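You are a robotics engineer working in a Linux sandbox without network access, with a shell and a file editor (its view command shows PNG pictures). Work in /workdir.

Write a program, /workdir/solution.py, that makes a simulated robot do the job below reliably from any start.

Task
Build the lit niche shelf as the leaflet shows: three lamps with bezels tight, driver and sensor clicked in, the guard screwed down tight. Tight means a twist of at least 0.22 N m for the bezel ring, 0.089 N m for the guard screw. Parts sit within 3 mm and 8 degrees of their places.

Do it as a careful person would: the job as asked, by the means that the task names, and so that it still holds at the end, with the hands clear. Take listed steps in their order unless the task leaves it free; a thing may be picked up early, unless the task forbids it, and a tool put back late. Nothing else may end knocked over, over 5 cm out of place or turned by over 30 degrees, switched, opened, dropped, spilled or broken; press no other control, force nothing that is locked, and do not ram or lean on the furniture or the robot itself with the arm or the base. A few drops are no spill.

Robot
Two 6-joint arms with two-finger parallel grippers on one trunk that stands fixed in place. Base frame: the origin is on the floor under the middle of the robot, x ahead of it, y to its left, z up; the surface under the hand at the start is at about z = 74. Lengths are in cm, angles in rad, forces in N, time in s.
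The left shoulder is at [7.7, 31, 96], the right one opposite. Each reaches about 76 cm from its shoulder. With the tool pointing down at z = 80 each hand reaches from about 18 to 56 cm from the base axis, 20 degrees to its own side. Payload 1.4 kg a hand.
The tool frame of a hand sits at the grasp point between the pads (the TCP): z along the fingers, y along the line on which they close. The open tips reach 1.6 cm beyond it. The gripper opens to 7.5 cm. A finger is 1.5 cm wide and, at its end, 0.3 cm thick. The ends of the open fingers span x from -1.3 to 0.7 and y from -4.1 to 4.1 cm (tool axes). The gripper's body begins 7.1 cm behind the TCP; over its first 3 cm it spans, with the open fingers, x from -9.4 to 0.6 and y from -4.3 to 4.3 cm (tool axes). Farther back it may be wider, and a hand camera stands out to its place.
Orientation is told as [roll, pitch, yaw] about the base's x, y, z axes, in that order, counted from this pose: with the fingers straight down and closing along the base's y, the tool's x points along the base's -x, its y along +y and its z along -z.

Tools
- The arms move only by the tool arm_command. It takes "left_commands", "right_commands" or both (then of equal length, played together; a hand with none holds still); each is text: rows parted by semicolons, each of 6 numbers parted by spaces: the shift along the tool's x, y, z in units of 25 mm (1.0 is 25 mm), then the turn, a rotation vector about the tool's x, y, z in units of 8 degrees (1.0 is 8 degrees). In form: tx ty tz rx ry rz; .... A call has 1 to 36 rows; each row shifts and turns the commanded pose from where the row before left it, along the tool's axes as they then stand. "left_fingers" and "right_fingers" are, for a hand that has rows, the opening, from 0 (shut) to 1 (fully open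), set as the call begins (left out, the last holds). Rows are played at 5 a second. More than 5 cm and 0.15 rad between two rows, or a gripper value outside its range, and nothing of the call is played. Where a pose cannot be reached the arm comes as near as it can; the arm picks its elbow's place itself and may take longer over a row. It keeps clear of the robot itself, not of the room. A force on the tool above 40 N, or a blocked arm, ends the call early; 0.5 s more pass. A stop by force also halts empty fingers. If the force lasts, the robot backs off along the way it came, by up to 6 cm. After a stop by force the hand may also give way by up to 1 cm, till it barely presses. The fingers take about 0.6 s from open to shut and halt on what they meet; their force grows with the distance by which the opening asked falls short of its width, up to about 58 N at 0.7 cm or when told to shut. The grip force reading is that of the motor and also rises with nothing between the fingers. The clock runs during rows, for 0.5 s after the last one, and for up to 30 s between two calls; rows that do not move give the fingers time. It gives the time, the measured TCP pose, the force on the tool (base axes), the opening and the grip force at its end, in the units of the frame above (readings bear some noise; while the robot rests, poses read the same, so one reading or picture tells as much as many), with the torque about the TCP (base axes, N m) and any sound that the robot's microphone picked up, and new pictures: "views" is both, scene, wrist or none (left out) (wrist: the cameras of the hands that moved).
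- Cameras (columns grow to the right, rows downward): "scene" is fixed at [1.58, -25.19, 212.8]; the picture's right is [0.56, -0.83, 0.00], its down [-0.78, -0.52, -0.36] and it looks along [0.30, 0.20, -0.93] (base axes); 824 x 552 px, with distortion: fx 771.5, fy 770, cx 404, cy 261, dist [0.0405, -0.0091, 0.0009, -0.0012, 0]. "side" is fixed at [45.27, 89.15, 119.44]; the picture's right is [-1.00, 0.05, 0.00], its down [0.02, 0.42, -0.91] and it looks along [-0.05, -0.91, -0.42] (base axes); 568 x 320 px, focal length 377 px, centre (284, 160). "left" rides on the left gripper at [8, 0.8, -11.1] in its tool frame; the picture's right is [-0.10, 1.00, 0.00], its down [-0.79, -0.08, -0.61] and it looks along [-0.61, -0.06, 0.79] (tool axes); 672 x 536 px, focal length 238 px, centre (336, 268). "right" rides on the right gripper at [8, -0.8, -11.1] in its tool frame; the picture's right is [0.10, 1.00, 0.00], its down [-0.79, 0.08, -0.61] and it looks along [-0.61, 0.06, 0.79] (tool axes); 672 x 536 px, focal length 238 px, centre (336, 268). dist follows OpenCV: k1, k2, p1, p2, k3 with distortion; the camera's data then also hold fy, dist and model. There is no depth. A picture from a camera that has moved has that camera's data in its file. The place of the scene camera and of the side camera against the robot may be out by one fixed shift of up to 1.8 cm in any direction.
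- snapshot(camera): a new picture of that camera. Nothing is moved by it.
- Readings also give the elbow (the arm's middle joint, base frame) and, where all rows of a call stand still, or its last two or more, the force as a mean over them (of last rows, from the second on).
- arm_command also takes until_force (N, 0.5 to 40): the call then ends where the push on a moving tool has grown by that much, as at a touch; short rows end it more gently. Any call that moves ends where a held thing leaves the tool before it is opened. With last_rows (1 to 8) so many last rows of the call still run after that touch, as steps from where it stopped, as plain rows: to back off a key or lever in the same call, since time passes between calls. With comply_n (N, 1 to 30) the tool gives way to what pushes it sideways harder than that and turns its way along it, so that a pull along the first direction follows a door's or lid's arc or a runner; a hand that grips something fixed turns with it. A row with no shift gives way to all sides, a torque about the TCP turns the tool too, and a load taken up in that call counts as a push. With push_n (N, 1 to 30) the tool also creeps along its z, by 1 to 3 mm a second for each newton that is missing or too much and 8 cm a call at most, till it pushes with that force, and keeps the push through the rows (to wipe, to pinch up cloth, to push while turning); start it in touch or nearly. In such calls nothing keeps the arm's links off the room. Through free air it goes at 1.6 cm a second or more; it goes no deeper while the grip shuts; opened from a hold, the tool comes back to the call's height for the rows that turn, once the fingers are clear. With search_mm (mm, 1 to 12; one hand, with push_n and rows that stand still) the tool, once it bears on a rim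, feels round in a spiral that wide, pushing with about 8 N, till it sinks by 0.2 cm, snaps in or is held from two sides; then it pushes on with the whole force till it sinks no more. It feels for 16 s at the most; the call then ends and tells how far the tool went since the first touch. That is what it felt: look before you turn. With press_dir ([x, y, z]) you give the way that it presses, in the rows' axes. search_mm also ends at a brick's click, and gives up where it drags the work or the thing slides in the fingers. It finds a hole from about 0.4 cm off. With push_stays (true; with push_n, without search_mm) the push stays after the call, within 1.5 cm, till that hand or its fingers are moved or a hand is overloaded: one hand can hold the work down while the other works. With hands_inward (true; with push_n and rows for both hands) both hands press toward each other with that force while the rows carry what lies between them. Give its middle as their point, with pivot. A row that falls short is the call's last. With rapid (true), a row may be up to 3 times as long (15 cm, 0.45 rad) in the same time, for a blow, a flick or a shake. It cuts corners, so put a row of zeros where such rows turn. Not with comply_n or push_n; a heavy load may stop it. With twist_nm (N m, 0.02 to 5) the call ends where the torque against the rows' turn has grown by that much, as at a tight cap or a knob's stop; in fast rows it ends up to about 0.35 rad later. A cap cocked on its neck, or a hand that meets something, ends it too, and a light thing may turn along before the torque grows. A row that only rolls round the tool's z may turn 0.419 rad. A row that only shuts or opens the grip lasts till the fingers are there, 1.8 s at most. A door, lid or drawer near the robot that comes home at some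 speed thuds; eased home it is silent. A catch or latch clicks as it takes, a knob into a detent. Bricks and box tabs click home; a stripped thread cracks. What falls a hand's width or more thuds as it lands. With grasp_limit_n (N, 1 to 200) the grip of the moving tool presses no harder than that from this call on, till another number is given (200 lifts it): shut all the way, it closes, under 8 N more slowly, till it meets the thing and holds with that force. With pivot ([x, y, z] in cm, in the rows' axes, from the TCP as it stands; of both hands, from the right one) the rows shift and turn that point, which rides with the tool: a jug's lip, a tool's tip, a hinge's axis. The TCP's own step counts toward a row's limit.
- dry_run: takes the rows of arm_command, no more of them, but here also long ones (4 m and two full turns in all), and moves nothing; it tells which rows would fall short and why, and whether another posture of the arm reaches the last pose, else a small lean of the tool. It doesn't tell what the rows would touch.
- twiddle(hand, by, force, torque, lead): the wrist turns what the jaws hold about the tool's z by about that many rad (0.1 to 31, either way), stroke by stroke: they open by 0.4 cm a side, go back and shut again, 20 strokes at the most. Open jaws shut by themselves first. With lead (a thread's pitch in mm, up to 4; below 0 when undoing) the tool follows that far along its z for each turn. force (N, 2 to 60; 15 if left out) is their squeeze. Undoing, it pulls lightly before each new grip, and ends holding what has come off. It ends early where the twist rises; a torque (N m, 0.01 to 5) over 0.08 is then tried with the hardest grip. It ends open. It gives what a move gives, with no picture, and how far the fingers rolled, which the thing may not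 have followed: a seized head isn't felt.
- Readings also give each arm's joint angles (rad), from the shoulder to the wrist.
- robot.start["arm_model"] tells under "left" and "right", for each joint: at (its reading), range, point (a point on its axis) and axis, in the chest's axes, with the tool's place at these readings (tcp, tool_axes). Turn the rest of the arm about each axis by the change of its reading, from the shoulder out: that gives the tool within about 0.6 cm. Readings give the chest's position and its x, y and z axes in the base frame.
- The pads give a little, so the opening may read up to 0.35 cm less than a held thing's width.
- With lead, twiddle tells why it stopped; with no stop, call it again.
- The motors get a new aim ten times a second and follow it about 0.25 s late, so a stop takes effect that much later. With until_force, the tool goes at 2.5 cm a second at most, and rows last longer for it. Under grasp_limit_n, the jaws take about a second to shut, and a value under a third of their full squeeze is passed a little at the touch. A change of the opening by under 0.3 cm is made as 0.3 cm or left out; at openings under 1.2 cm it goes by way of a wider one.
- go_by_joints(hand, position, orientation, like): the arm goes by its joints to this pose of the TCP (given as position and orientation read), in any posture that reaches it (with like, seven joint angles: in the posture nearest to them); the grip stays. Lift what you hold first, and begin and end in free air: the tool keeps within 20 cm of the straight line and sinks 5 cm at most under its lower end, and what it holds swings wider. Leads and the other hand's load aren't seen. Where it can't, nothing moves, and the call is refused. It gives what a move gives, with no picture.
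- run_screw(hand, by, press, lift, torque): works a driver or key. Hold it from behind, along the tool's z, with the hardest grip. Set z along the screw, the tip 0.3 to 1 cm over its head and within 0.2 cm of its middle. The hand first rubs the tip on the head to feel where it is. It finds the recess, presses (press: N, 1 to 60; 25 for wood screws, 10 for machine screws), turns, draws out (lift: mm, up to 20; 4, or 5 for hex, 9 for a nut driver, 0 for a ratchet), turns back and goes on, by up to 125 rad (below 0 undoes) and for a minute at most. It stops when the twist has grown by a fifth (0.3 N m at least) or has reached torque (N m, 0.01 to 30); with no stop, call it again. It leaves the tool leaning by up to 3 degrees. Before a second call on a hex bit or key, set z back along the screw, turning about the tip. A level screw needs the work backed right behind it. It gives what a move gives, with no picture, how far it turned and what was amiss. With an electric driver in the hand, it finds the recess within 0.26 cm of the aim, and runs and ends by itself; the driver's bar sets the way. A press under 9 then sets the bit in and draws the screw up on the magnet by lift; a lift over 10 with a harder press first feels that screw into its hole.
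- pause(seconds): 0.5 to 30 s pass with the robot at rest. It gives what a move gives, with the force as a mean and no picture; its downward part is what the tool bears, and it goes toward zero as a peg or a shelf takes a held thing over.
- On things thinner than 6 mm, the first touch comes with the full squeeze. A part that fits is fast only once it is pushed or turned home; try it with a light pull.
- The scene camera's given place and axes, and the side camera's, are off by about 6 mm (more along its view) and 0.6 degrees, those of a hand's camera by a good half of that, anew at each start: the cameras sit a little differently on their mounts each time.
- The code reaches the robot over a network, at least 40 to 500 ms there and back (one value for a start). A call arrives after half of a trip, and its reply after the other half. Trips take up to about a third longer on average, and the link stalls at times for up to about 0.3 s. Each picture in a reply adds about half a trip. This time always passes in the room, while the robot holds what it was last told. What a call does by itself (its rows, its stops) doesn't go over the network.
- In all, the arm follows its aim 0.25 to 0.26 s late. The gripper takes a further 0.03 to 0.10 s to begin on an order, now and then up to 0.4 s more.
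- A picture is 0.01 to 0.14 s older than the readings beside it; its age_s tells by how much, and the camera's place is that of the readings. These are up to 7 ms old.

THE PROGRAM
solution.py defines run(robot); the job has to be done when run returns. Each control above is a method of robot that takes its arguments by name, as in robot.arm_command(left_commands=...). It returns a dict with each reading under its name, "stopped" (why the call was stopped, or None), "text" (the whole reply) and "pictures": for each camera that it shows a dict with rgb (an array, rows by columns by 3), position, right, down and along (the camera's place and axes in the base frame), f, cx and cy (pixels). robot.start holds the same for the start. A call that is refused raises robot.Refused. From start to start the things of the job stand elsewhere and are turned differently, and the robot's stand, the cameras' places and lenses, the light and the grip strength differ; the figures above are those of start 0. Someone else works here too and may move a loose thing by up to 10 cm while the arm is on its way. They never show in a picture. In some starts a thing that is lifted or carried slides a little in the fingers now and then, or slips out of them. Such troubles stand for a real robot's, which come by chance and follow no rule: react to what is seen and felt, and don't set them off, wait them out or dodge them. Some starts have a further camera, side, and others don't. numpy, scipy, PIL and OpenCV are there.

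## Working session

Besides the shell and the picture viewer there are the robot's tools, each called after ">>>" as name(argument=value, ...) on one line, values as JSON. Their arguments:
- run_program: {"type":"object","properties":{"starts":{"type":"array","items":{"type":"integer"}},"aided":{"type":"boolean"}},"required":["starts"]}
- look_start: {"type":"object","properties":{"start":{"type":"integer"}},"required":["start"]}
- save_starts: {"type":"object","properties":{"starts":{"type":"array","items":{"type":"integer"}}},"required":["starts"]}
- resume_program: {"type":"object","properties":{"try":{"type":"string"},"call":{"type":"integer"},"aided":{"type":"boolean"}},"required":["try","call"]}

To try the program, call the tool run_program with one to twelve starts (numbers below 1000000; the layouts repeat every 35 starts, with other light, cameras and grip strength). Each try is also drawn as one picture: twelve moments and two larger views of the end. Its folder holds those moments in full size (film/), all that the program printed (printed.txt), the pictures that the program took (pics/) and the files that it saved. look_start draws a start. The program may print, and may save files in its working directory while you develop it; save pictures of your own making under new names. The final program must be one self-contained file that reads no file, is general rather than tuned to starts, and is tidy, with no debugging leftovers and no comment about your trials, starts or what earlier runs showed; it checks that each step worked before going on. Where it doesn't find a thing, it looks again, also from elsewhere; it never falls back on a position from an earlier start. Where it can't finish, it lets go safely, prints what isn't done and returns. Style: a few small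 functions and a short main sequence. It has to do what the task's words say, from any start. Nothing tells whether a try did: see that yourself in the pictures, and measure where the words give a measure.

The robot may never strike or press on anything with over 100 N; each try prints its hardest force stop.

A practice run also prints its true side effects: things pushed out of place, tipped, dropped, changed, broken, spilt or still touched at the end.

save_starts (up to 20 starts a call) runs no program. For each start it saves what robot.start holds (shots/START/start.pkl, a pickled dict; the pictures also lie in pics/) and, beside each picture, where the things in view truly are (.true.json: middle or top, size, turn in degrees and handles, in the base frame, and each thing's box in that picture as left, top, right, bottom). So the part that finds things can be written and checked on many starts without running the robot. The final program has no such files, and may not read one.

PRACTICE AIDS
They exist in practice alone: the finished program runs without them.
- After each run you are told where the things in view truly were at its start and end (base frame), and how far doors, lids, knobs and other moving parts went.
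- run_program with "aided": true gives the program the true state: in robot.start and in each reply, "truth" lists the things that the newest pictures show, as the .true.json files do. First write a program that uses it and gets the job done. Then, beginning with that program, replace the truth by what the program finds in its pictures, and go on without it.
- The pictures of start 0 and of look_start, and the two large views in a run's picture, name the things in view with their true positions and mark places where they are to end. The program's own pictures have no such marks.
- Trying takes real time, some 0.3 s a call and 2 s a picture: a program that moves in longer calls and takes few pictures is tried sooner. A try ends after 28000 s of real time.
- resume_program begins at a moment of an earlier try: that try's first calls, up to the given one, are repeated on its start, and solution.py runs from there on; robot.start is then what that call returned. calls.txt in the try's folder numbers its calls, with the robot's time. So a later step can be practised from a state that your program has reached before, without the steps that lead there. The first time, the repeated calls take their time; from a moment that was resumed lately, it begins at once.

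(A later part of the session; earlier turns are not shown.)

View /workdir/v/a.png

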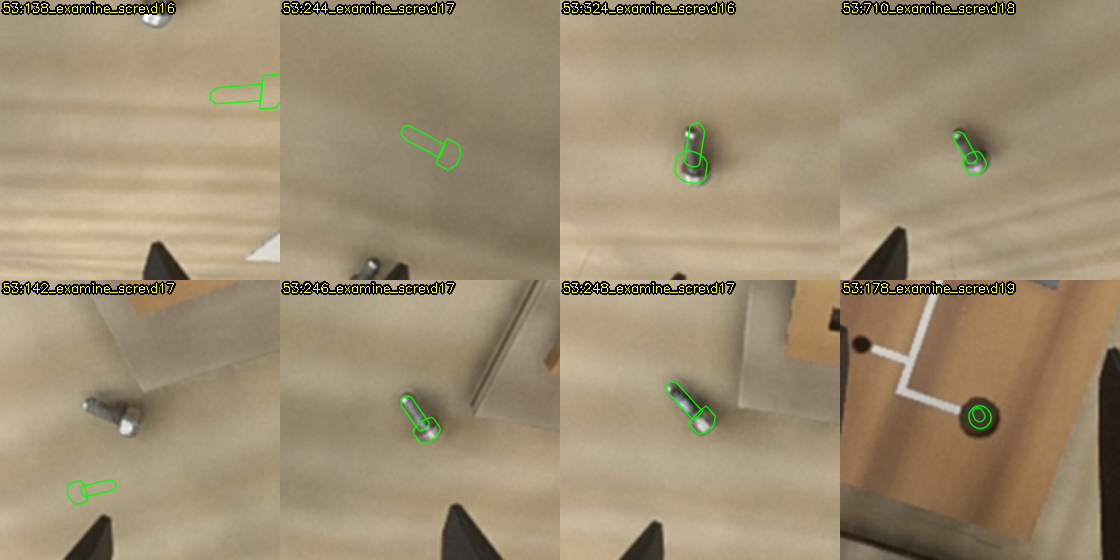

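```bash
cd /workdir; wc -l src/*; cat src/i_skills.py
```

```text
   192 src/a_geom.py
   182 src/b_vision.py
   232 src/c_models.py
   254 src/d_arm.py
   150 src/e_scene.py
   208 src/f_rig.py
   258 src/g_parts.py
   153 src/h_plan.py
   580 src/i_skills.py
   217 src/j_main.py
  2426 total


# ---------------------------------------------------------------- finding, taking and putting down

def side_by_side(arm, T, width, apart=7.0):
    """Pictures from left and right of a pose of the tool. As the hand doesn't turn, they tell heights well."""
    for side in (-apart / 2, apart / 2):
        arm.travel(arm.within_reach(move(*side * T[:3, 1] * [1, 1, 0]) @ T, 0.2), width=width)
        yield arm.look()


def examine_screw(rig, arm, guess, place):
    """A screw near this guess as two pictures show it, with its score."""
    sights, point = [], guess.middle
    for view in side_by_side(arm, place, OPEN, 4 if rig.surface(point) == SHELF_TOP else 7):
        sights.append((view.eye, spot_screw(rig, view, np.r_[point[:2], rig.surface(point)], 1.4 if sights else 3.0)))
        score, T = max(sights[-1][1], key=lambda match: match[0])
        trace("picture", "examine", arm, view, Part(SCREW, T))
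        point = Part(SCREW, T).middle
        if score < 0.3:
            return score, Part(SCREW, T)
    scores = np.mean([[score for score, _ in matches] for _, matches in sights], 0)
    part = Part(SCREW, None)
    for eye, matches in sights:
        part.pose = matches[np.argmax(scores)][1]
        settle(rig, part, eye)
    return scores.max(), part


def examine_part(rig, arm, guess, place):
    """A part near this guess as one picture shows it, with its score."""
    arm.travel(place, width=OPEN)
    kind, view, foot = guess.kind, arm.look(), np.r_[guess.middle[:2], rig.surface(guess.middle)]
    fit = search_part(view, kind, kind.resting(move(), foot) if kind is SENSOR or guess.upset else guess.pose)
    score, part = fit.share, Part(kind, fit.pose)
    if kind is MODULE and score < 0.71:
        score, part.pose = max((score, part.pose), spot_upset_module(view, foot), key=lambda each: each[0])
    if kind is SENSOR:
        match, T = spot_sensor(view, foot)
        if match > (0.72 if score < 0.66 else 0.9):
            score, part.pose = match, T
        settle(rig, part, view.eye)
    trace("picture", "examine", arm, view, part)
    return score, part


def vantage(rig, kind, point, swing=0.0):
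    """An arm and a pose from which its camera sees a point well; for a screw on the shelf, from straight above."""
    if kind is SCREW and rig.surface(point) == SHELF_TOP:
        places, ground = np.array([hand_at([*point[:2], SHELF_TOP + 6.2], yaw, -0.57) for yaw in span(PI, PI / 12)]), Ground(rig)
        cost = np.array([costs(arm, ground, places, OPEN) for arm in rig.arms])
        if np.isfinite(cost.min()):
            return rig.use(rig.arms[np.argmin(cost.min(1))]), places[np.argmin(cost.min(0))]
    arm = rig.use(rig.nearest(point))
    return arm, arm.viewpoint(point, swing)


def examine(rig, guess):
    """Have a close look at a place where a part may be; gives by how much its score is enough, and the part."""
    kind = guess.kind
    arm, place = vantage(rig, kind, guess.middle, (0, 0.5, -0.5)[rig.troubles % 3])
    score, part = (examine_screw if kind is SCREW else examine_part)(rig, arm, guess, place)
    trace("examine", kind.name, arm.side, guess.middle, round(score, 2), part.middle - guess.middle, "tilt", np.degrees(tilt_of(part.pose)).round())
    done = any(other.kind is kind and norm(other.middle - part.middle) < 1.5 for other in rig.on_shelf())
    on_other = kind is SCREW and any(other.kind is not SCREW and other.distance(part.middle) < 0.2 for other in rig.likely())
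    return score - (0.4 if kind is SCREW else 0.71) - (done or on_other), part


def find(rig, kind):
    """A loose part of a kind, seen from close by. The first guesses have the more credit, those missed before the less."""
    def shunned(part):
        in_the_way = kind is not SCREW and any(other.distance(part.middle) == 0 for other in on_shelf)
        return -1 if in_the_way else rig.missed(part)

    seen, on_shelf = [], [part for part in rig.strays[:4] if rig.surface(part.middle) == SHELF_TOP]
    for closely in (False, True)[:2 - rig.late]:
        rig.survey(closely)
        guesses = [part for part in rig.strays[:4] + rig.loose if part.kind is kind]
        for rank, guess in enumerate(sorted(guesses, key=lambda part: shunned(part) // 3)):
            score, part = examine(rig, guess)
            seen.append((score - 0.1 * (rank > 3 or closely) - 0.05 * (max(shunned(part), 0) // 2), part))
            if seen[-1][0] > 0:
                break
        score, part = max(seen, key=lambda each: each[0], default=(-1, None))
        if score > -0.1:
            rig.strays = [other for other in rig.strays if other.distance(part.middle) > 5]
            return part
    raise Trouble(f"no loose {kind.name} is in sight")


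def follow(rig, arm, part, view, reach):
    """Correct the pose of a part by this picture."""
    trace("picture", "high" if reach > 1 else "hover", arm, view, part)
    part.pose = rig.sight_shelf(arm, view) if part.kind is SHELF else track(rig, view, part, reach)
    if part.kind.lying:
        settle(rig, part, view.eye)


def approach(rig, arm, part, grasp):
    """Bring the open fingers just over a part, looking at it on the way."""
    kind, part.sightings = part.kind, []
    high = raised(part.pose @ grasp, part.depth + 4 + 7 * kind.lying * max(-(part.pose @ grasp)[2, 0], 0) / 1.4)
    if kind.lying:
        for view in side_by_side(arm, high, opening(kind)):
            follow(rig, arm, part, view, 1.4)
        arm.travel(raised(part.pose @ grasp, 3))
    else:
        arm.travel(arm.within_reach(high), width=opening(kind))
        follow(rig, arm, part, arm.look(), 1.4)
    arm.rehearse(raised(part.pose @ grasp, part.depth + 0.7), within=0.1, tries=2)
    if kind is not SHELF and not kind.lying:
        follow(rig, arm, part, arm.look(), 0.6)


def touch_down(arm, part, grasp):
    """Lower the open fingers on what a screw lies on. That height tells where on the line of sight the screw is."""
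    sight = part.pose[:3, 3] - np.mean([eye for eye, _ in part.sightings], 0)
    for _ in range(5):
        arm.lower(raised(part.pose @ grasp, -0.65), 1.5)
        rise = carry(arm.pose, hand_points(arm.width))[:, 2].min() - carry(part.pose, SCREW.outline())[:, 2].min()
        shift = sight * rise / sight[2]
        part.pose = move(*shift) @ part.pose
        trace("touch", 10 * shift, 10 * (arm.pose - part.pose @ grasp)[:3, 3])
        miss = (arm.pose - part.pose @ grasp)[:2, 3]
        if norm(miss) < 0.22 and rise > -0.35:
            return
        arm.bias[:2] -= 0.7 * np.clip(miss + shift[:2], -0.4, 0.4)
        if abs(part.middle[2] - TABLE - 2) > 3:
            break
    raise Trouble("the fingers met something beside the guard screw")


def reach_down(arm, part, grasp):
    """Lower the open fingers round a part that stands free."""
    goal = part.pose @ grasp
    miss = arm.lower(goal, part.depth + 0.7)
    trace("lowered", miss * [10, 10, 10, 57, 57, 57])
    if miss[2] > 0.2:
        arm.send([arm.aim_at(raised(goal, -min(miss[2], 0.5)))], rest=1)
    if (arm.pose - goal)[2, 3] > 0.5:
        raise Trouble(f"the fingers met something beside the {part.kind.name}")


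def pick(rig, arm, part, grasp):
    """Take a part; gives whether it sits in the fingers as planned."""
    kind, grazing = part.kind, part.kind is SCREW and part.pose[2, 2] < 0.9
    rig.misses.append(part.pose @ grasp)
    rig.strays = [part] * (kind is not SHELF) + rig.strays
    approach(rig, rig.use(arm), part, grasp)
    (touch_down if grazing else reach_down)(arm, part, grasp)
    held = move(*carry(inv(arm.pose), (part.pose @ grasp)[:3, 3]) * [1, 0, 1]) @ inv(grasp)
    arm.shut(45 if kind in (SCREW, SHELF) else 30)
    trace("shut", arm.width, arm.squeeze)
    firm = abs(arm.width - kind.width) < 0.2 + 0.02 * kind.width
    if not firm and not (kind is SCREW and arm.width > 0.25):
        raise Trouble(f"the fingers did not get the {kind.name}")
    arm.load, arm.weight, arm.origin = Part(kind, held), kind.weight, arm.pose
    rig.strays = [other for other in rig.strays if other is not part]
    rig.misses.pop()
    on_head = kind is SCREW and not grazing and part.pose[2, 3] < rig.surface(part.middle) + 1.15
    return firm and not on_head


def check_hold(arm):
    if not arm.holds:
        raise Trouble(f"the {arm.load.kind.name} slipped out of the fingers")


def let_go(rig, arm):
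    """Open the fingers and go up; gives the part where it should now be."""
    part = Part(arm.load.kind, arm.pose @ arm.load.pose)
    arm.load, arm.weight = None, 0.0
    rig.strays.insert(0, part)
    arm.press(0)
    arm.open(opening(part.kind))
    arm.straight(arm.within_reach(raised(arm.pose, part.depth + 2.5)), step=1.0)
    return part


def put(rig, arm, T=None):
    """Put the load down in this pose, or else at a free place nearby, if need be tilted as it is held or where it lay."""
    kind = arm.load.kind
    if T is None:
        ground, held = Ground(rig), arm.pose @ arm.load.pose
        points = ground.free_places(kind, held[:3, 3])
        proper = [T for point in points for T in rests(kind, point)]
        anyhow = [kind.resting(turn(a * Z) @ move(*-held[:3, 3]) @ held, point) for point in points for a in span(PI, PI / 6)]
        cost = costs(arm, ground, np.reshape(proper + anyhow, (-1, 4, 4)) @ inv(arm.load.pose), opening(kind))
        cost += pin_costs(kind, lowest(kind, proper + anyhow))
        cost[len(proper):] += 10
        T = (proper + anyhow + [raised(arm.origin @ arm.load.pose, 0.3)])[np.argmin(np.r_[cost, 25])]
    arm.straight(arm.within_reach(raised(arm.pose, 2)), step=1.0)
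    arm.travel(raised(T @ inv(arm.load.pose), 3))
    check_hold(arm)
    arm.lower(raised(T @ inv(arm.load.pose), -0.4), 1.0)
    let_go(rig, arm)


def shove(rig, ground, height, ways):
    """Push something of this height with the shut fingertips; gives how far they went.

    Each of the `ways` to choose from has a cost, the point on the ground where the fingers meet the thing, and a shift.
    """
    turns = np.array([hand_at(0 * Z, yaw, tilt) @ turn(roll * Z) for yaw in np.arange(24) * PI / 12
                      for tilt in (0, 0.3, 0.6, 0.8, 0.95, 1.07) for roll in np.arange(-3, 4) * PI / 6])
    tips, options = carry_all(turns, fingertips()), []
    bottom = tips[..., 2].min(1)
    for cost, point, shift in ways:
        way, starts = shift / norm(shift), turns.copy()
        weights = np.exp(tips @ way / 0.1) * (tips[..., 2] < bottom[:, None] + 0.8 * height)
        leading = (tips * weights[..., None]).sum(1) / weights.sum(1)[:, None]
        starts[:, :3, 3] = point - 0.8 * way - np.c_[leading[:, :2], bottom]
        for arm in rig.arms:
            total = cost + sum(costs(arm, ground, T, 0, 0.6) for T in (starts, move(*shift + 0.5 * Z) @ starts)) / 3
            options.append((total.min(), arm, starts[np.argmin(total)], shift + 0.8 * way))
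    total, arm, start, shift = min(options, key=lambda option: option[0], default=(np.inf,) * 4)
    if np.isinf(total):
        raise Unreachable("no hand reaches far enough")
    trace("shove", arm.side, start[:3, 3], shift, total.round(1), "tilt", np.degrees(PI - tilt_of(start)).round(), "lean", np.degrees(np.arcsin(start[2, 1])).round())
    rig.use(arm).travel(arm.within_reach(raised(start, height + 2), 0.05), width=0, grasp_limit_n=12)
    arm.rehearse(raised(start, height + 0.5), within=0.2, tries=1)
    arm.lower(raised(start, -0.6), height + 1.1)
    trace("shove down", 10 * (arm.pose - raised(start, -0.6))[:3, 3])
    way, short, beyond = shift / norm(shift), 0, 0
    for _ in range(4):      # the soft arm falls short by more, the heavier the thing is
        beyond = min(beyond + short, 4.5)
        arm.straight(move(*shift + beyond * way) @ raised(start, -0.6 - 0.12 * beyond), step=0.5, rest=1)
        short = norm(shift) - (arm.pose - start)[:3, 3] @ way
        trace("shove end", round(beyond, 1), 10 * (arm.pose - move(*shift) @ start)[:3, 3], arm.reply[arm.side + "_contact_force"])
        if short < 0.8:
            break
    arm.straight(arm.within_reach(raised(arm.pose, 3), 0.05))
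    return shift - (short + 0.8) * way


def rake(rig, part, topple=False):
    """Push a part that the hands can't take well toward a better place, or push it high up so that it falls over."""
    kind, ground, ways = part.kind, Ground(rig, part), []
    outline = carry(part.pose, kind.outline())
    foot = np.r_[part.middle[:2], rig.surface(part.middle)]

    def badness(shift):
        remote = abs(norm(abs((foot + shift)[:2]) - [6, 30]) - 38)
        return max(remote, 12) + 2 * max(0, kind.radius + 2.5 - sample(ground.room, cells(foot + shift)))

    for way in arc(0 * Z, 1, Z, 24)[:, :3]:
        behind = foot + way * ((outline - foot) @ way).min()
        for length in [2.5] if topple else [2, 4, 6]:
            swept = outline + np.arange(0.5, length + 0.6, 0.5)[:, None, None] * way
            uphill = (ground.under(swept).max(1) > max(foot[2] + 0.4, ground.under(outline).max())).any()
            gain = badness(0 * way) - badness(length * way)
            if (gain > 0.7 or topple) and not uphill and carry(inv(rig.edge), swept)[..., 0].min() > 2:
                ways.append((length - 3 * gain, behind + 1.5 * topple * Z, length * way))
    rig.misses.append(part.pose)
    top = outline[:, 2].max() - foot[2] - topple
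    try:
        shift = shove(rig, ground, top, ways)
    except Unreachable:  # with no finger behind it, it may yet come along with a finger on its top
        shift = shove(rig, ground, 0.2, [(cost, foot + top * Z + 0.8 * shift / norm(shift), shift) for cost, _, shift in ways])
    rig.strays[:0] = [Part(kind, move(*share * shift) @ part.pose) for share in (0.8, 0.2)]


def open_corner(rig, part):
    """If a screw lies in the corner between the table and a tray, push that tray aside; gives whether it did."""
    if part.kind is not SCREW or any(part.distance(point) < 3.5 for point in rig.corners):
        return False
    for n, tray in enumerate(rig.trays):
        at = carry(inv(tray), part.middle)
        if at[2] < 0.1 and gap(tray, TRAY, part.middle) < 1.5:
            axis = np.argmax(abs(at[:2]) - TRAY)
            out, along = np.sign(at[axis]) * np.eye(3)[axis], np.eye(3)[1 - axis]
            ways = [(abs(x) / 5, carry(tray, (TRAY[axis] + 0.4) * out + x * along - 0.8 * Z), -2.6 * tray[:3, :3] @ out)
                    for x in span(10, 1) if 3 < abs(x - at[1 - axis]) < 7]
            rig.corners.append(part.middle)
            with suppress(Unreachable):
                rig.trays[n] = move(*0.8 * shove(rig, Ground(rig, part), 0.9, ways)) @ tray
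                rig.strays.insert(0, part)
                return True
    return False


# ---------------------------------------------------------------- fitting

def sight(rig, arm, seat):
    """Look at the load and the shelf; gives the pose of the tool at which the load would be in its seat."""
    view = arm.look()
    check_hold(arm)
    trace("picture", "sight", arm, view, Part(arm.load.kind, arm.pose @ arm.load.pose))
    arm.load.pose = track_load(view, arm.pose, arm.load)
    return rig.sight_shelf(arm, view) @ seat @ inv(arm.load.pose)


def off_seat(arm, goal):
    """How far the load is over its seat, its shift beside it, and how far it leans."""
    here, there = arm.pose @ arm.load.pose, goal @ arm.load.pose
    trace("off seat", (here - there)[:3, 3] * 10, step_of(inv(there) @ here)[3:] * 57)
    return (here - there)[2, 3], (here - there)[:3, 3] * [1, 1, 0], norm(step_of(inv(there) @ here)[3:5])


def wiggle(arm, goal, radius, twist):
    """Slide the load round in a spiral while it bears on the rim."""
    part, t = goal @ arm.load.pose, np.arange(1, 25) / 24
    path = [move(*radius * min(k + 0.3, 1) * np.array([np.cos(6 * PI * k), np.sin(6 * PI * k), 0]))
            @ part @ turn(twist * np.sin(10 * PI * k) * Z) @ inv(arm.load.pose) for k in t]
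    arm.send([arm.aim_at(T) for T in path + [goal]], rest=1)


def bring(rig, arm, seat):
    """Carry the load over a seat; gives the seat, turned as is best for the hand and as high as the load stays at first."""
    kind = arm.load.kind
    seats = likes(kind, raised(seat, kind.short))
    seat = seats[np.argmin(fitting_costs(rig, arm, Ground(rig), rig.shelf @ seats @ inv(arm.load.pose), kind))]
    arm.straight(arm.within_reach(raised(arm.pose, 2)), step=1.0)
    arm.travel(raised(rig.shelf @ seat @ inv(arm.load.pose), kind.entry - kind.short + 1.5))
    return seat


NUDGES = 0.13 * np.array([[0, 0], [0, 0], [1, 0], [-1, 0], [0, 1], [0, -1]])
# Heights over a seat: where a part is brought to, where it counts as held up, and below which it is in.
HEIGHTS = {MODULE: (0.35, 0.5, 0.6), BEZEL: (-0.25, 0.08, 0.11)}


def insert(rig, arm, seat):
    """Bring the load down into its seat. A module falls the last bit, as it may jam under a push."""
    kind, goal = arm.load.kind, sight(rig, arm, seat)
    rim, planned, drift = kind.entry - kind.short, arm.pose, 0 * Z
    down_to, held_up, snug = HEIGHTS.get(kind, (-0.25, 0.2, 0.3))
    for k, nudge in enumerate(NUDGES @ goal[:3, :2].T):
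        if norm(step_of(inv(planned) @ goal)[3:5]) > 0.33:
            raise Trouble(f"the {kind.name} has tipped in the fingers")
        arm.rehearse(raised(goal, rim + 0.5))
        goal = sight(rig, arm, seat)
        aim = move(*nudge - drift) @ raised(goal, down_to)
        arm.lower(aim, rim + 0.3 - down_to)
        if off_seat(arm, goal)[0] > held_up:
            wiggle(arm, aim, 0.3, 0.03 * bool(kind.ways))
        goal = sight(rig, arm, seat)
        height, aside, lean = off_seat(arm, goal)
        if (height < snug and lean < 0.07) or (k > 0 and height < min(rim - 0.5, 0.7) and norm(aside) < 0.7 * snug):
            return
        if height > rim + 0.6 and k > 0:
            rig.strays.insert(0, Part(kind, rig.shelf @ seat))
            raise Trouble(f"something lies in the seat of the {kind.name}")
        drift = np.clip(drift + 0.5 * (aside - nudge), -0.2, 0.2)
    raise Trouble(f"the {kind.name} does not go in")


def straighten_screw(rig, arm, seat, aim, aside):
    """Bring the head of a screw over its tip, which should be in the hole; gives whether it got there."""
    for _ in range(3):
        if norm(aside) > 0.11:
            aim = move(*-1.3 * aside) @ aim
            arm.send([arm.aim_at(aim, 1.5)], rest=2)
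            aside = off_seat(arm, sight(rig, arm, seat))[1]
    return norm(aside) < 0.13


def insert_screw(rig, arm, seat):
    """Tap the screw on the guard's tab, then where the hole should be, till it sinks deeper than on the tab."""
    goal, on_tab, drift = sight(rig, arm, seat), [], 0 * Z
    ways = np.array([np.cross(goal[:3, 1], Z), goal[:3, 1] * [1, 1, 0]])
    for nudge in np.array([[0, 0.45], *NUDGES, [0, -0.45], [0, 0], [0.26, 0], [-0.26, 0]]) @ ways:
        arm.rehearse(raised(move(*nudge - drift) @ goal, 0.9), tries=2)
        aim = raised(move(*nudge - drift) @ sight(rig, arm, seat), -0.5)
        arm.lower(aim, 1.4)
        goal = sight(rig, arm, seat)
        height, aside, _ = off_seat(arm, goal)
        sunk = height < min(max(on_tab) - 0.13, 0.5) if on_tab else norm(aside) < 0.1
        if sunk and norm(aside) < 0.3 and straighten_screw(rig, arm, seat, aim, aside):
            return
        if norm(aside) > 0.3:
            on_tab.append(height)
        if norm(nudge) < 0.4:
            drift = np.clip(drift + 0.6 * (aside - nudge), -0.3, 0.3)
    raise Trouble("the guard screw does not go in")


def check_seat(rig, arm, kind, seat, over=0.0):
    """See that a part sits in its seat, or this far over it."""
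    view = arm.look()
    want = rig.sight_shelf(arm, view, Part(kind, rig.shelf @ raised(seat, over))) @ raised(seat, over)
    view.pose = arm.pose @ arm.mount
    trace("picture", "check", arm, view, Part(kind, want))
    T = track(rig, view, Part(kind, want), 0.6)
    shift, turned = on_level(view, T[:3, 3], want[2, 3]) - want[:3, 3], step_of(inv(want) @ T)[3:]
    trace("check", kind.name, shift * 10, (T - want)[2, 3] * 10, turned * 57)
    most_turn = {SENSOR: 0.3, DRIVER: 0.06, GUARD: 0.06}.get(kind, 0.12)
    if norm(shift) > (0.2 if kind in (SCREW, MODULE) else 0.3) or norm(turned) > most_turn:
        raise Trouble(f"the {kind.name} does not sit right")


def click_in(rig, part):
    """Press a part home with the shut fingers."""
    kind, seat, offset = part.kind, part.pose, 3.0 * X * (part.kind is DRIVER)
    point = carry(rig.shelf @ raised(seat, kind.short), offset)
    arm = rig.use(rig.nearest(point))
    way = point[:2] - arm.shoulder
    hand = hand_at(1.55 * Z, np.arctan2(way[1], way[0]))
    arm.travel(raised(move(*point) @ hand, 2.5), width=0, grasp_limit_n=12)
    goal = move(*carry(rig.sight_shelf(arm, arm.look()) @ raised(seat, kind.short), offset)) @ hand
    arm.rehearse(raised(goal, 0.6))
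    arm.lower(raised(goal, -0.3), 0.4)
    arm.clicked = False
    for force in (8, 15, 21, 26, 30, 34, 38, 41, 44, 47, 50):
        arm.press(force, goal)
        trace("press", force, (arm.pose - goal)[:3, 3] * 10, arm.reply[arm.side + "_contact_force"], arm.clicked)
        if arm.clicked:
            break
    arm.press(0, goal)
    arm.straight(raised(goal, 3), width=OPEN)
    if not arm.clicked:
        raise Trouble(f"the {kind.name} does not click in")
    check_seat(rig, arm, kind, seat)


def longest_stroke(rig, point, yaws):
    """The arm that can turn the farthest over a point without a break, and the yaws of that turn."""
    poses = np.array([hand_at(point, yaw) for yaw in yaws])
    for spare in (0.11, 0.05):
        runs = []
        for arm in sorted(rig.arms, key=lambda arm: norm(point[:2] - arm.shoulder)):
            good = np.flatnonzero((arm.margins(poses) - [0, 0, spare, spare - 0.05, 0, 0.1, 0]).min(-1) > 0.04)
            runs += [(arm, yaws[run[:27]]) for run in np.split(good, np.flatnonzero(np.diff(good) > 1) + 1)]
        arm, run = max(runs, key=lambda run: len(run[1]))
        if len(run) > 8:
            return arm, run
    raise Trouble("no hand can turn there")


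class Wrench:
    """A hand that turns a ring or a screw clockwise, stroke by stroke. Its fingertips go to `tips` in the shelf's frame."""

    def __init__(self, rig, part, tips, yaws, width):
        self.rig, self.part, self.tool, self.width = rig, part, tips + 1.55 * Z, width
        self.arm, self.yaws = longest_stroke(rig, carry(rig.shelf, self.tool), yaws)
        self.strokes, self.twists, self.shelf = 0, [], rig.shelf
        self.slack = 0.3 if part.kind is SCREW else 0.55    # how high the fingers may stay and still be round it
        rig.use(self.arm).travel(hand_at(carry(rig.shelf, self.tool + 3 * Z), np.median(self.yaws)), width=width)
        self.centre()
        self.engage()

    def centre(self):
        """Look where the shelf is now, as it may slide."""
        covered = Part(self.part.kind, self.rig.shelf @ raised(self.part.pose, self.part.kind.short))
        view = self.arm.look()
        self.point = carry(self.rig.sight_shelf(self.arm, view, covered), self.tool)
        trace("picture", "centre", self.arm, view, covered)
        trace("centre", self.arm.side, len(self.yaws), self.point * 10, np.degrees(yaw_of(self.rig.shelf)).round(1))
        if self.part.kind is SCREW and abs(yaw_of(inv(self.shelf) @ self.rig.shelf)) > 0.15:
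            raise Trouble("the shelf has turned")

    def engage(self):
        """Come down round the part."""
        start = hand_at(self.point, self.yaws[0])
        self.arm.travel(raised(start, 3), width=self.width)
        for _ in range(3):
            self.arm.rehearse(raised(start, 2.1), within=0.1, tries=2)
            if self.arm.lower(start, 2.1)[2] < self.slack:
                return
        raise Trouble(f"the fingers do not come down round the {self.part.kind.name}")

    def aims(self, yaws, push=0.0):
        return np.array([self.arm.aim_at(hand_at(self.point, yaw), push) for yaw in yaws])

    def leave(self):
        self.arm.straight(raised(self.arm.pose, 4), step=1.0)

    def come_back(self, done):
        """Roll back with open fingers. The wrist's lean, which would stick where the grip left it, runs in from one side."""
        arm = self.arm
        for _ in range(3):
            aims = self.aims(np.r_[self.yaws[done:0:-1], self.yaws[0] - [0.06, 0.02, 0, 0]])
            aims[:, 4] -= np.linspace(0.035, 0, len(aims))
            arm.send(aims)
            miss, done = arm.pose[:2, 3] - self.point[:2], 3
            arm.bias[:2] = np.clip(arm.bias[:2] - 0.5 * miss, -0.4, 0.4)
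            trace("    back", miss * 10)
            if norm(miss) < 0.25:
                return
        raise Stopped("the fingers do not come back round the part")

    def hop_back(self, done):
        """The same by way of the air, where there is no room to roll the open fingers."""
        arm, hands = self.arm, [hand_at(self.point, yaw) for yaw in self.yaws[done::-1]]
        arm.send([arm.aim_at(T) for T in [raised(hands[0], z) for z in (1, 2, 2.6)] + [raised(T, 2.6) for T in hands]])
        miss = arm.lower(hands[-1], 2.1)
        trace("    hop", miss[:3] * 10)
        if miss[2] > self.slack or norm(miss[:2]) > 0.3:
            raise Stopped("the fingers do not come back round the part")
        arm.bias[:2] = np.clip(arm.bias[:2] - 0.5 * miss[:2], -0.4, 0.4)

    @property
    def tight(self):
        """Whether a ring's twist, which bends the wrist, has twice been well over that of the free thread."""
        return self.part.kind is BEZEL and len(self.twists) > 1 and min(self.twists[-2:]) > min(np.median(self.twists), 0.15) + 0.28

    def turn(self, push, freely):
        """Turn with shut fingers; after `freely` rad in small steps, till the part is tight."""
        arm, fast = self.arm, self.yaws[self.yaws[0] - self.yaws <= max(freely, 0)]
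        for yaws in [fast, *np.arange(fast[-1] - 0.065, self.yaws[-1] - 0.01, -0.065)[:, None]]:
            arm.send(self.aims(yaws, push))
            self.twists.append(STIFFNESS[5] * (arm.q - arm.aim)[5] * arm.sign)
            if self.tight:
                break
        trace("     end", round(self.yaws[0] - yaws[-1], 1), arm.width, arm.squeeze, (arm.pose[:3, 3] - self.point) * 10, "twists", np.round(100 * np.array(self.twists[-14 if len(fast) < len(self.yaws) else -1:])).astype(int))

    def stroke(self, grip, push, freely=np.inf):
        """Grip, turn, let go and come back."""
        arm, kind = self.arm, self.part.kind
        arm.shut(grip)
        trace("stroke", round(self.part.turned, 1), arm.width, arm.squeeze, (arm.pose[:3, 3] - self.point) * 10)
        if abs(arm.width - kind.width) > 0.25:
            raise Trouble(f"the fingers did not get the {kind.name}")
        with suppress(Stopped):
            self.turn(push, freely)
        yaw, smooth = yaw_of(arm.pose @ DOWN), not arm.reply["stopped"] and norm(arm.pose[:2, 3] - self.point[:2]) < 0.6
        done = int(np.argmin(abs(wrap(self.yaws - yaw))))
        turned = (self.yaws[0] - self.yaws[done]) * (arm.width > kind.width - 0.25)
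        self.part.turned, self.strokes = self.part.turned + turned, self.strokes + 1
        if self.strokes > 60:
            raise Trouble(f"the {kind.name} does not turn")
        self.start_again(yaw, done, smooth)

    def start_again(self, yaw, done, smooth):
        with suppress(Stopped):
            self.arm.send(self.aims([yaw, yaw]), width=self.width)
            if self.tight:
                return
            if smooth and self.strokes % 2 == 0:
                self.centre()
            if smooth:
                return self.hop_back(done) if self.part.kind is SCREW else self.come_back(done)
        self.leave()
        self.centre()
        self.engage()


def tighten_bezel(rig, part):
    """Turn the ring on till it is tight. Its thread has a little over two and a half turns at the least."""
    wrench = Wrench(rig, part, carry(part.pose, -1.2 * Z), np.arange(3.4, -3.4, -0.13), 7.4)
    while not wrench.tight:
        if part.turned > 27:
            raise Trouble("the bezel ring does not get tight")
        felt = wrench.twists and wrench.twists[-1] > 0.4
        wrench.stroke(26, 8, 0 if felt else 15.5 - part.turned)
    wrench.leave()
    check_seat(rig, wrench.arm, BEZEL, part.pose)


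def standing_out(wrench):
    """How far a screw's head stands over its seat, as the shut fingers feel it against the guard's top."""
    arm, rig, head = wrench.arm, wrench.rig, wrench.part.pose[:3, 3]
    top = np.r_[POCKET[:2] + 0.65 * (head - POCKET)[:2], GUARD.seats[0][2, 3]]
    yaw = np.median(wrench.yaws)
    wrench.leave()
    arm.travel(hand_at(carry(rig.shelf, head + 4 * Z), yaw), width=0, grasp_limit_n=12)
    shelf = rig.sight_shelf(arm, arm.look())
    high, level = (arm.feel(hand_at(carry(shelf, point + 1.55 * Z), yaw), over) for point, over in ((head, 1.0), (top, 0.3)))
    trace("standing", 10 * high, 10 * level)
    arm.straight(raised(arm.pose, 2))
    wrench.engage()
    return high - level


def tighten_screw(rig, part):
    """Turn the screw down with the fingertips, and on in the hardest grip till it is tight and they slip on its head."""
    out = np.sign(part.pose[0, 3] - POCKET[0])
    facing = wrap(yaw_of(rig.shelf) + PI * (out < 0))
    wrench = Wrench(rig, part, carry(part.pose, [0.1 * out, 0, -0.5]), facing - span(1.7, 0.13), 1.35)
    goal = 31
    for _ in range(4):
        while part.turned < goal:
            wrench.stroke(45, 2)
        standing = standing_out(wrench)
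        goal = part.turned + 36 * max(standing, 0)
        if abs(standing) < 0.17:
            while part.turned < goal + 7:
                wrench.stroke(HARDEST, 3)
            return wrench.leave()
    raise Trouble("the guard screw does not go down")
```

```bash
cd /workdir; cat src/j_main.py; cat ed.py; cat b.sh; cat y0.py; cat y8.py; cat debug.py
```

```text
# ---------------------------------------------------------------- the job

TRIES = 12


def clear_hand(rig, arm):
    """Bring a hand into free air, and put down what it still holds."""
    if arm.load and not arm.holds:
        lost = Part(arm.load.kind, arm.pose @ arm.load.pose)
        rig.strays.insert(0, Part(lost.kind, lost.kind.resting(turn(yaw_of(lost.pose) * Z), np.r_[lost.middle[:2], rig.surface(lost.middle)])))
        arm.load, arm.weight = None, 0.0
    if arm.load and arm.load.kind is SHELF:
        arm.straight(raised(arm.pose, SHELF_TOP - 0.5 - (arm.pose @ arm.load.pose)[2, 3]), step=0.5, rest=2)
        let_go(rig, arm)
    if not arm.load:
        arm.open(min(arm.width + 1.5, OPEN))
    with suppress(Stopped):
        arm.straight(arm.within_reach(raised(arm.pose, 4)), step=1.0)
    arm.jump(arm.aloft(arm.pose))
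    if arm.load:
        put(rig, arm)


def recover(rig):
    """After trouble: have both hands empty and parked, and see whether the shelf has moved."""
    for _ in range(3):
        with suppress(*MISHAPS):
            for arm in rig.arms:
                if not arm.parked:
                    clear_hand(rig, arm)
            return rig.refind_shelf()
        trace("TROUBLE in recovery", Trouble(LAST[0]))
    if any(arm.holds for arm in rig.arms):
        raise Trouble("a part could not be put down")


def shelf_goal(rig):
    """Where both arms reach all of the shelf: near the table's edge, between the trays."""
    middle = (rig.trays[0][1, 3] + rig.trays[1][1, 3]) / 2
    edge = carry(rig.edge, middle * Y)[0]
    yaw = -PI / 2 if edge < 26 and abs(wrap(yaw_of(rig.shelf) + PI / 2)) < 0.8 else PI / 2
    return move(max(min(edge + 9, 38), edge + 7.3, 32), middle, SHELF_TOP) @ turn(yaw * Z)


def make_room(rig, goal):
    """Set aside the parts that lie where the shelf is to go."""
    room, shelf = Part(SHELF, goal), Part(SHELF, rig.shelf)

    def in_the_way(part):
        return room.distance(part.middle) < max(part.kind.radius + 0.8, 3.2) and shelf.distance(part.middle) > 0

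    for _ in range(10):
        rig.survey()
        guesses = rig.likely() + [part for part in rig.loose if part.kind is SCREW][2:]
        seen = (examine(rig, guess) for guess in guesses if in_the_way(guess))
        part = next((part for score, part in seen if score > 0 and in_the_way(part)), None)
        if part is None:
            return
        rig.bare &= room.distance(GRID) > 3
        fetch(rig, part, None)
    raise Trouble("there is no room for the shelf")


def move_shelf(rig):
    goal, shelf = shelf_goal(rig), Part(SHELF, rig.shelf)
    trace("goal", goal[:3, 3], yaw_of(goal), "from", shelf.pose[:3, 3], yaw_of(shelf.pose))
    make_room(rig, goal)
    arm, grasp, _, _ = plan(rig, shelf, goal)
    pick(rig, arm, shelf, grasp)
    path = np.array([between(shelf.pose, goal, t) for t in np.linspace(0, 1, 25)])
    underside = shifted(move(), span(15, 1), span(8.5, 0.85))[:, :3, 3]
    lift = Ground(rig, shelf).under(carry_all(path, underside)).max() - TABLE + 1.5
    arm.send([arm.aim_at(raised(path[0], z) @ inv(arm.load.pose)) for z in np.linspace(0, lift, 6)], rest=1)
    lift += np.clip(raised(path[0], lift)[2, 3] - carry(arm.pose @ arm.load.pose, underside)[:, 2].min(), 0, 2.5)  # the arm sags
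    trace("lifted", lift, arm.width, arm.reply[arm.side + "_contact_force"], (arm.pose @ arm.load.pose - path[0])[:3, 3])
    check_hold(arm)
    arm.send([arm.aim_at(raised(T, lift) @ inv(arm.load.pose)) for T in np.r_[path[[0, 0]], path]])
    check_hold(arm)
    arm.lower(raised(goal, -0.5) @ inv(arm.load.pose), lift)
    rig.put_shelf(let_go(rig, arm).pose, 1.0, 0.05)
    rig.study_shelf()


def sits(rig, kind, seat, over):
    """Whether a part sits in its seat, or this far over it."""
    arm, place = vantage(rig, kind, carry(rig.shelf, seat[:3, 3] + over * Z))
    arm.travel(place, width=OPEN)
    rig.sight_shelf(arm, arm.look(), Part(kind, rig.shelf @ seat))
    with suppress(Trouble):
        check_seat(rig, arm, kind, seat, over)
        return True
    return False


def already_in(rig, part, seat):
    """The seat, turned as the part is, if the part that was just examined sits in it; else None."""
    kind = part.kind
    seat = min(likes(kind, seat), key=lambda T: norm(step_of(inv(rig.shelf @ T) @ part.pose)[3:]))
    away = norm((rig.shelf @ raised(seat, kind.short) - part.pose)[:3, 3] * [1, 1, kind is not SCREW])
    return seat if away < (1.2 if kind is SCREW else 0.7) and sits(rig, kind, seat, kind.short) else None


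def fetch(rig, part, seat):
    """Gives the arm that holds the part ready for its seat, or None if the part could only be brought to a better place."""
    if open_corner(rig, part):
        return None
    if part.kind is SCREW and not part.lies and rig.surface(part.middle) < SHELF_TOP and rig.missed(part) % 3 < 2:
        if gap(rig.trays[1] @ move(*SCREW_BLOCK), (1.5, 3.2), part.middle) > 0:
            with suppress(Unreachable):
                return rake(rig, part, topple=True)     # from above, one can't tell which of its ends is up
    try:
        arm, grasp, stage, risk = plan(rig, part, seat)
    except Unreachable:
        return rake(rig, part)
    if risk > 6 and norm(part.middle[:2] - arm.shoulder) > 60:
        with suppress(Unreachable):
            return rake(rig, part)
    return arm if pick(rig, arm, part, grasp) and stage is None else put(rig, arm, stage)


def install(rig, arm, seat):
    """Put the load into a seat; gives the seat, turned as the part is."""
    kind, seat = arm.load.kind, bring(rig, arm, seat)
    (insert_screw if kind is SCREW else insert)(rig, arm, seat)
    let_go(rig, arm)
    check_seat(rig, arm, kind, raised(seat, -kind.short), kind.short)
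    rig.strays.pop(0)
    return raised(seat, -kind.short)


def still_seated(rig, part):
    """Look whether a part that isn't fast has stayed in its seat. If not, it counts as loose again."""
    if sits(rig, part.kind, part.pose, part.kind.short):
        return True
    rig.fitted.remove(part)
    rig.strays.insert(0, Part(part.kind, rig.shelf @ part.pose))
    return False


def seat_part(rig, kind, seat):
    """Find a part and bring it to its seat, if need be by way of the table."""
    beneath = [part for part in rig.fitted if part.distance(seat[:3, 3]) < 2 and not part.fast and rig.wanted(SCREW) == 2][-1:]
    for _ in range(14):
        part = find(rig, kind)
        pose = already_in(rig, part, seat)
        if pose is None and rig.troubles and beneath:   # the trouble may have upset the part beneath
            if kind is not SCREW and part.distance(carry(rig.shelf, seat[:3, 3])) < 2:
                fetch(rig, part, None)
                continue
            if not still_seated(rig, beneath.pop()):
                return
        if pose is None and (arm := fetch(rig, part, rig.shelf @ seat)):
            pose = install(rig, arm, seat)
        if pose is not None:
            return rig.fitted.append(Part(kind, pose))
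    raise Trouble(f"the {kind.name} can't be taken the right way up")


def fasten(rig, part):
    """Screw or click a seated part home."""
    if rig.troubles and part.turned < 5 and not still_seated(rig, part):
        return
    {BEZEL: tighten_bezel, SCREW: tighten_screw}.get(part.kind, click_in)(rig, part)
    part.fast = True


def steps_left(rig):
    """What remains to be done, in the leaflet's order, each with its name. Both screws go in before they are tightened."""
    steps, last = [], []
    for kind in PARTS:
        for seat in kind.seats:
            part = rig.seated(kind, seat)
            if part is None:
                steps.append((f"seating a {kind.name}", seat_part, kind, seat))
            if kind.short and not (part and part.fast):
                (last if kind is SCREW else steps).append((f"fastening a {kind.name}", fasten, part))
    return steps + last


def persist(rig, step, *arguments):
    """Do a step, trying again after trouble."""
    for rig.troubles in range(TRIES):
        try:
            return step(rig, *arguments)
        except MISHAPS as trouble:
            trace("TROUBLE", trouble)
            last = trouble
            recover(rig)
            if rig.late:
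                break
    raise Trouble(last)


def build(rig):
    persist(rig, Rig.calibrate)
    persist(rig, move_shelf)
    for _ in range(2 * len(steps_left(rig))):
        for _, step, *arguments in steps_left(rig)[:1]:
            persist(rig, step, *arguments)


def run(robot):
    rig = Rig(robot)
    trace("rig", rig)
    try:
        build(rig)
    except MISHAPS as trouble:
        print("Stopped:", trouble)
    for arm in rig.arms:
        with suppress(*MISHAPS):
            if arm.load:
                clear_hand(rig, arm)
            arm.park()
    if steps_left(rig):
        print("Not done:", ", ".join(name for name, *_ in steps_left(rig)))
def sub(p,a,b):
    p='/workdir/'+(p if '.' in p else 'src/'+p+'.py');s=open(p).read();assert s.count(a)==1,(p,a,s.count(a));open(p,'w').write(s.replace(a,b))
def cut(p,a,b,new):
    "replace from the start of text a up to (not including) text b; b=None: to the end"
    p='/workdir/'+(p if '.' in p else 'src/'+p+'.py');s=open(p).read();assert s.count(a)==1,(p,a,s.count(a));i=s.index(a);j=len(s) if b is None else s.index(b,i+1)
    open(p,'w').write(s[:i]+new+s[j:])
#!/bin/bash
cd /workdir && python3 build.py "$1" $2 $3
def now(rig): return max(arm.reply['time_s'] for arm in rig.arms)
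_persist = persist
def persist(rig, step, *a):
    name = step.__name__ if not a else (a[0].name if isinstance(a[0], Kind) else 'fix-' + a[0].kind.name.split()[-1]).split()[-1]
    if a and isinstance(a[0], Kind): name += str([T is a[1] for T in a[0].seats].index(True))
    t = now(rig); say('=====', name, 'at', round(t), time.strftime('%H:%M:%S'), 'cpu', round(time.process_time()))
    try: _persist(rig, step, *a); say('##', name, 'OK', round(now(rig) - t))
    except MISHAPS as e: say('##', name, 'FAILED', e); raise
def now(rig): return max(arm.reply['time_s'] for arm in rig.arms)
_persist = persist
def persist(rig, step, *a):
    name = step.__name__ if not a else (a[0].name if isinstance(a[0], Kind) else 'fix-' + a[0].kind.name.split()[-1]).split()[-1]
    if a and isinstance(a[0], Kind): name += str([T is a[1] for T in a[0].seats].index(True))
    t = now(rig); say('=====', name, 'at', round(t), time.strftime('%H:%M:%S'), 'cpu', round(time.process_time()))
    try: _persist(rig, step, *a); say('##', name, 'OK', round(now(rig) - t))
    except MISHAPS as e: say('##', name, 'FAILED', e); raise
LIMIT[0] = 2100
_steps = steps_left
def steps_left(rig): return [s for s in _steps(rig) if 'guard' in s[0] or 'driver' in s[0]]


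# ---- development only
import os, pickle, time, traceback
np.set_printoptions(precision=1, suppress=True, linewidth=200)
_out = open('out.txt', 'w'); _n = [0]; _calls = [0]; QUIET = set(); REPLAY = None; RIG = []; LAST = [0]; LIMIT = [4500]; SIDE = [False]
def say(*a): print(f'{_calls[0]:4d}', *a, file=_out, flush=True)
class suppress(suppress):
    def __exit__(self, kind, error, tb):
        if kind: LAST[0] = error if isinstance(error, Trouble) else ''.join(traceback.format_exception(error))
        return super().__exit__(kind, error, tb)
def keep(name, obj):
    _n[0] += 1
    pickle.dump(obj, open(f'k{_n[0]:03d}_{name}.pkl', 'wb'))
def trace(what, *a):
    if what == 'send':
        r = a[0].reply
        extra = [l for l in r['text'].split('\n') if not l.startswith(('left_', 'right_', 'chest', 'time_s', 'stops so far')) and 'joints allow' not in l]
        if extra: say('   !', r['time_s'], a[0].side, extra)
    elif what == 'picture':
        name, arm, view, part = a
        d = dict(view.__dict__, image=None, rgb=cv2.imencode('.png', view.rgb, [cv2.IMWRITE_PNG_COMPRESSION, 1])[1], free=cv2.imencode('.png', view.free.astype(np.uint8))[1])
        pickle.dump(dict(view=d, hand=arm.pose, width=arm.width, side=arm.side, kind=part.kind.name, pose=part.pose, truth=arm.reply.get('truth'), shelf=RIG[0].shelf), open(f'p{_calls[0]:04d}_{name}_{part.kind.name.split()[-1]}.pkl', 'wb'))
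    elif what in QUIET: pass
    elif what == 'rig': RIG.append(a[0])
    elif what == 'side':
        arm, T, way, go = a
        if go and SIDE[0]:
            p0 = arm.pose[:3, 3]
            arm.send([arm.aim_at(move(*way * s) @ T) for s in (.25, .5, .75, 1.0)], rest=1)
            say('   side', np.array([(arm.pose[:3, 3] - p0) @ way * 10, (arm.pose[2, 3] - p0[2]) * 10]))
            arm.send([arm.aim_at(move(*way * s) @ T) for s in (.5, 0)], rest=1)
    elif what.startswith('TROUBLE') and not isinstance(a[0], Trouble): say('   TROUBLE Error', traceback.format_exc())
    else: say('  ', what, *a)
class Tape:
    def __init__(self, robot):
        self.robot, self.file, self.old = robot, open('tape.pkl', 'wb'), []
        self.Refused = getattr(robot, 'Refused', Exception)
        if REPLAY:
            f = open(REPLAY[0] + '/tape.pkl', 'rb')
            try:
                while len(self.old) <= REPLAY[1]: self.old.append(pickle.load(f))
            except EOFError: pass
        self.start = self.serve('start', {})
    def serve(self, name, args):
        if self.old:
            was, old_args, reply = self.old.pop(0)
            assert was == name, (was, name, _calls[0])
            pickle.dump((was, old_args, reply), self.file); self.file.flush()
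            for cam, p in reply.get('pictures', {}).items():
                p['rgb'] = cv2.imdecode(p['rgb'], 1)
            return reply
        reply = self.robot.start if name == 'start' else getattr(self.robot, name)(**args)
        light = dict(reply, pictures={c: dict(p, rgb=cv2.imencode('.png', p['rgb'], [cv2.IMWRITE_PNG_COMPRESSION, 1])[1]) for c, p in reply.get('pictures', {}).items()})
        pickle.dump((name, args, light), self.file); self.file.flush()
        return reply
    def __getattr__(self, name):
        def call(**args):
            reply = self.serve(name, args); _calls[0] += 1
            if reply.get('time_s', 0) > LIMIT[0]: raise KeyError('time limit')
            return reply
        return call
```

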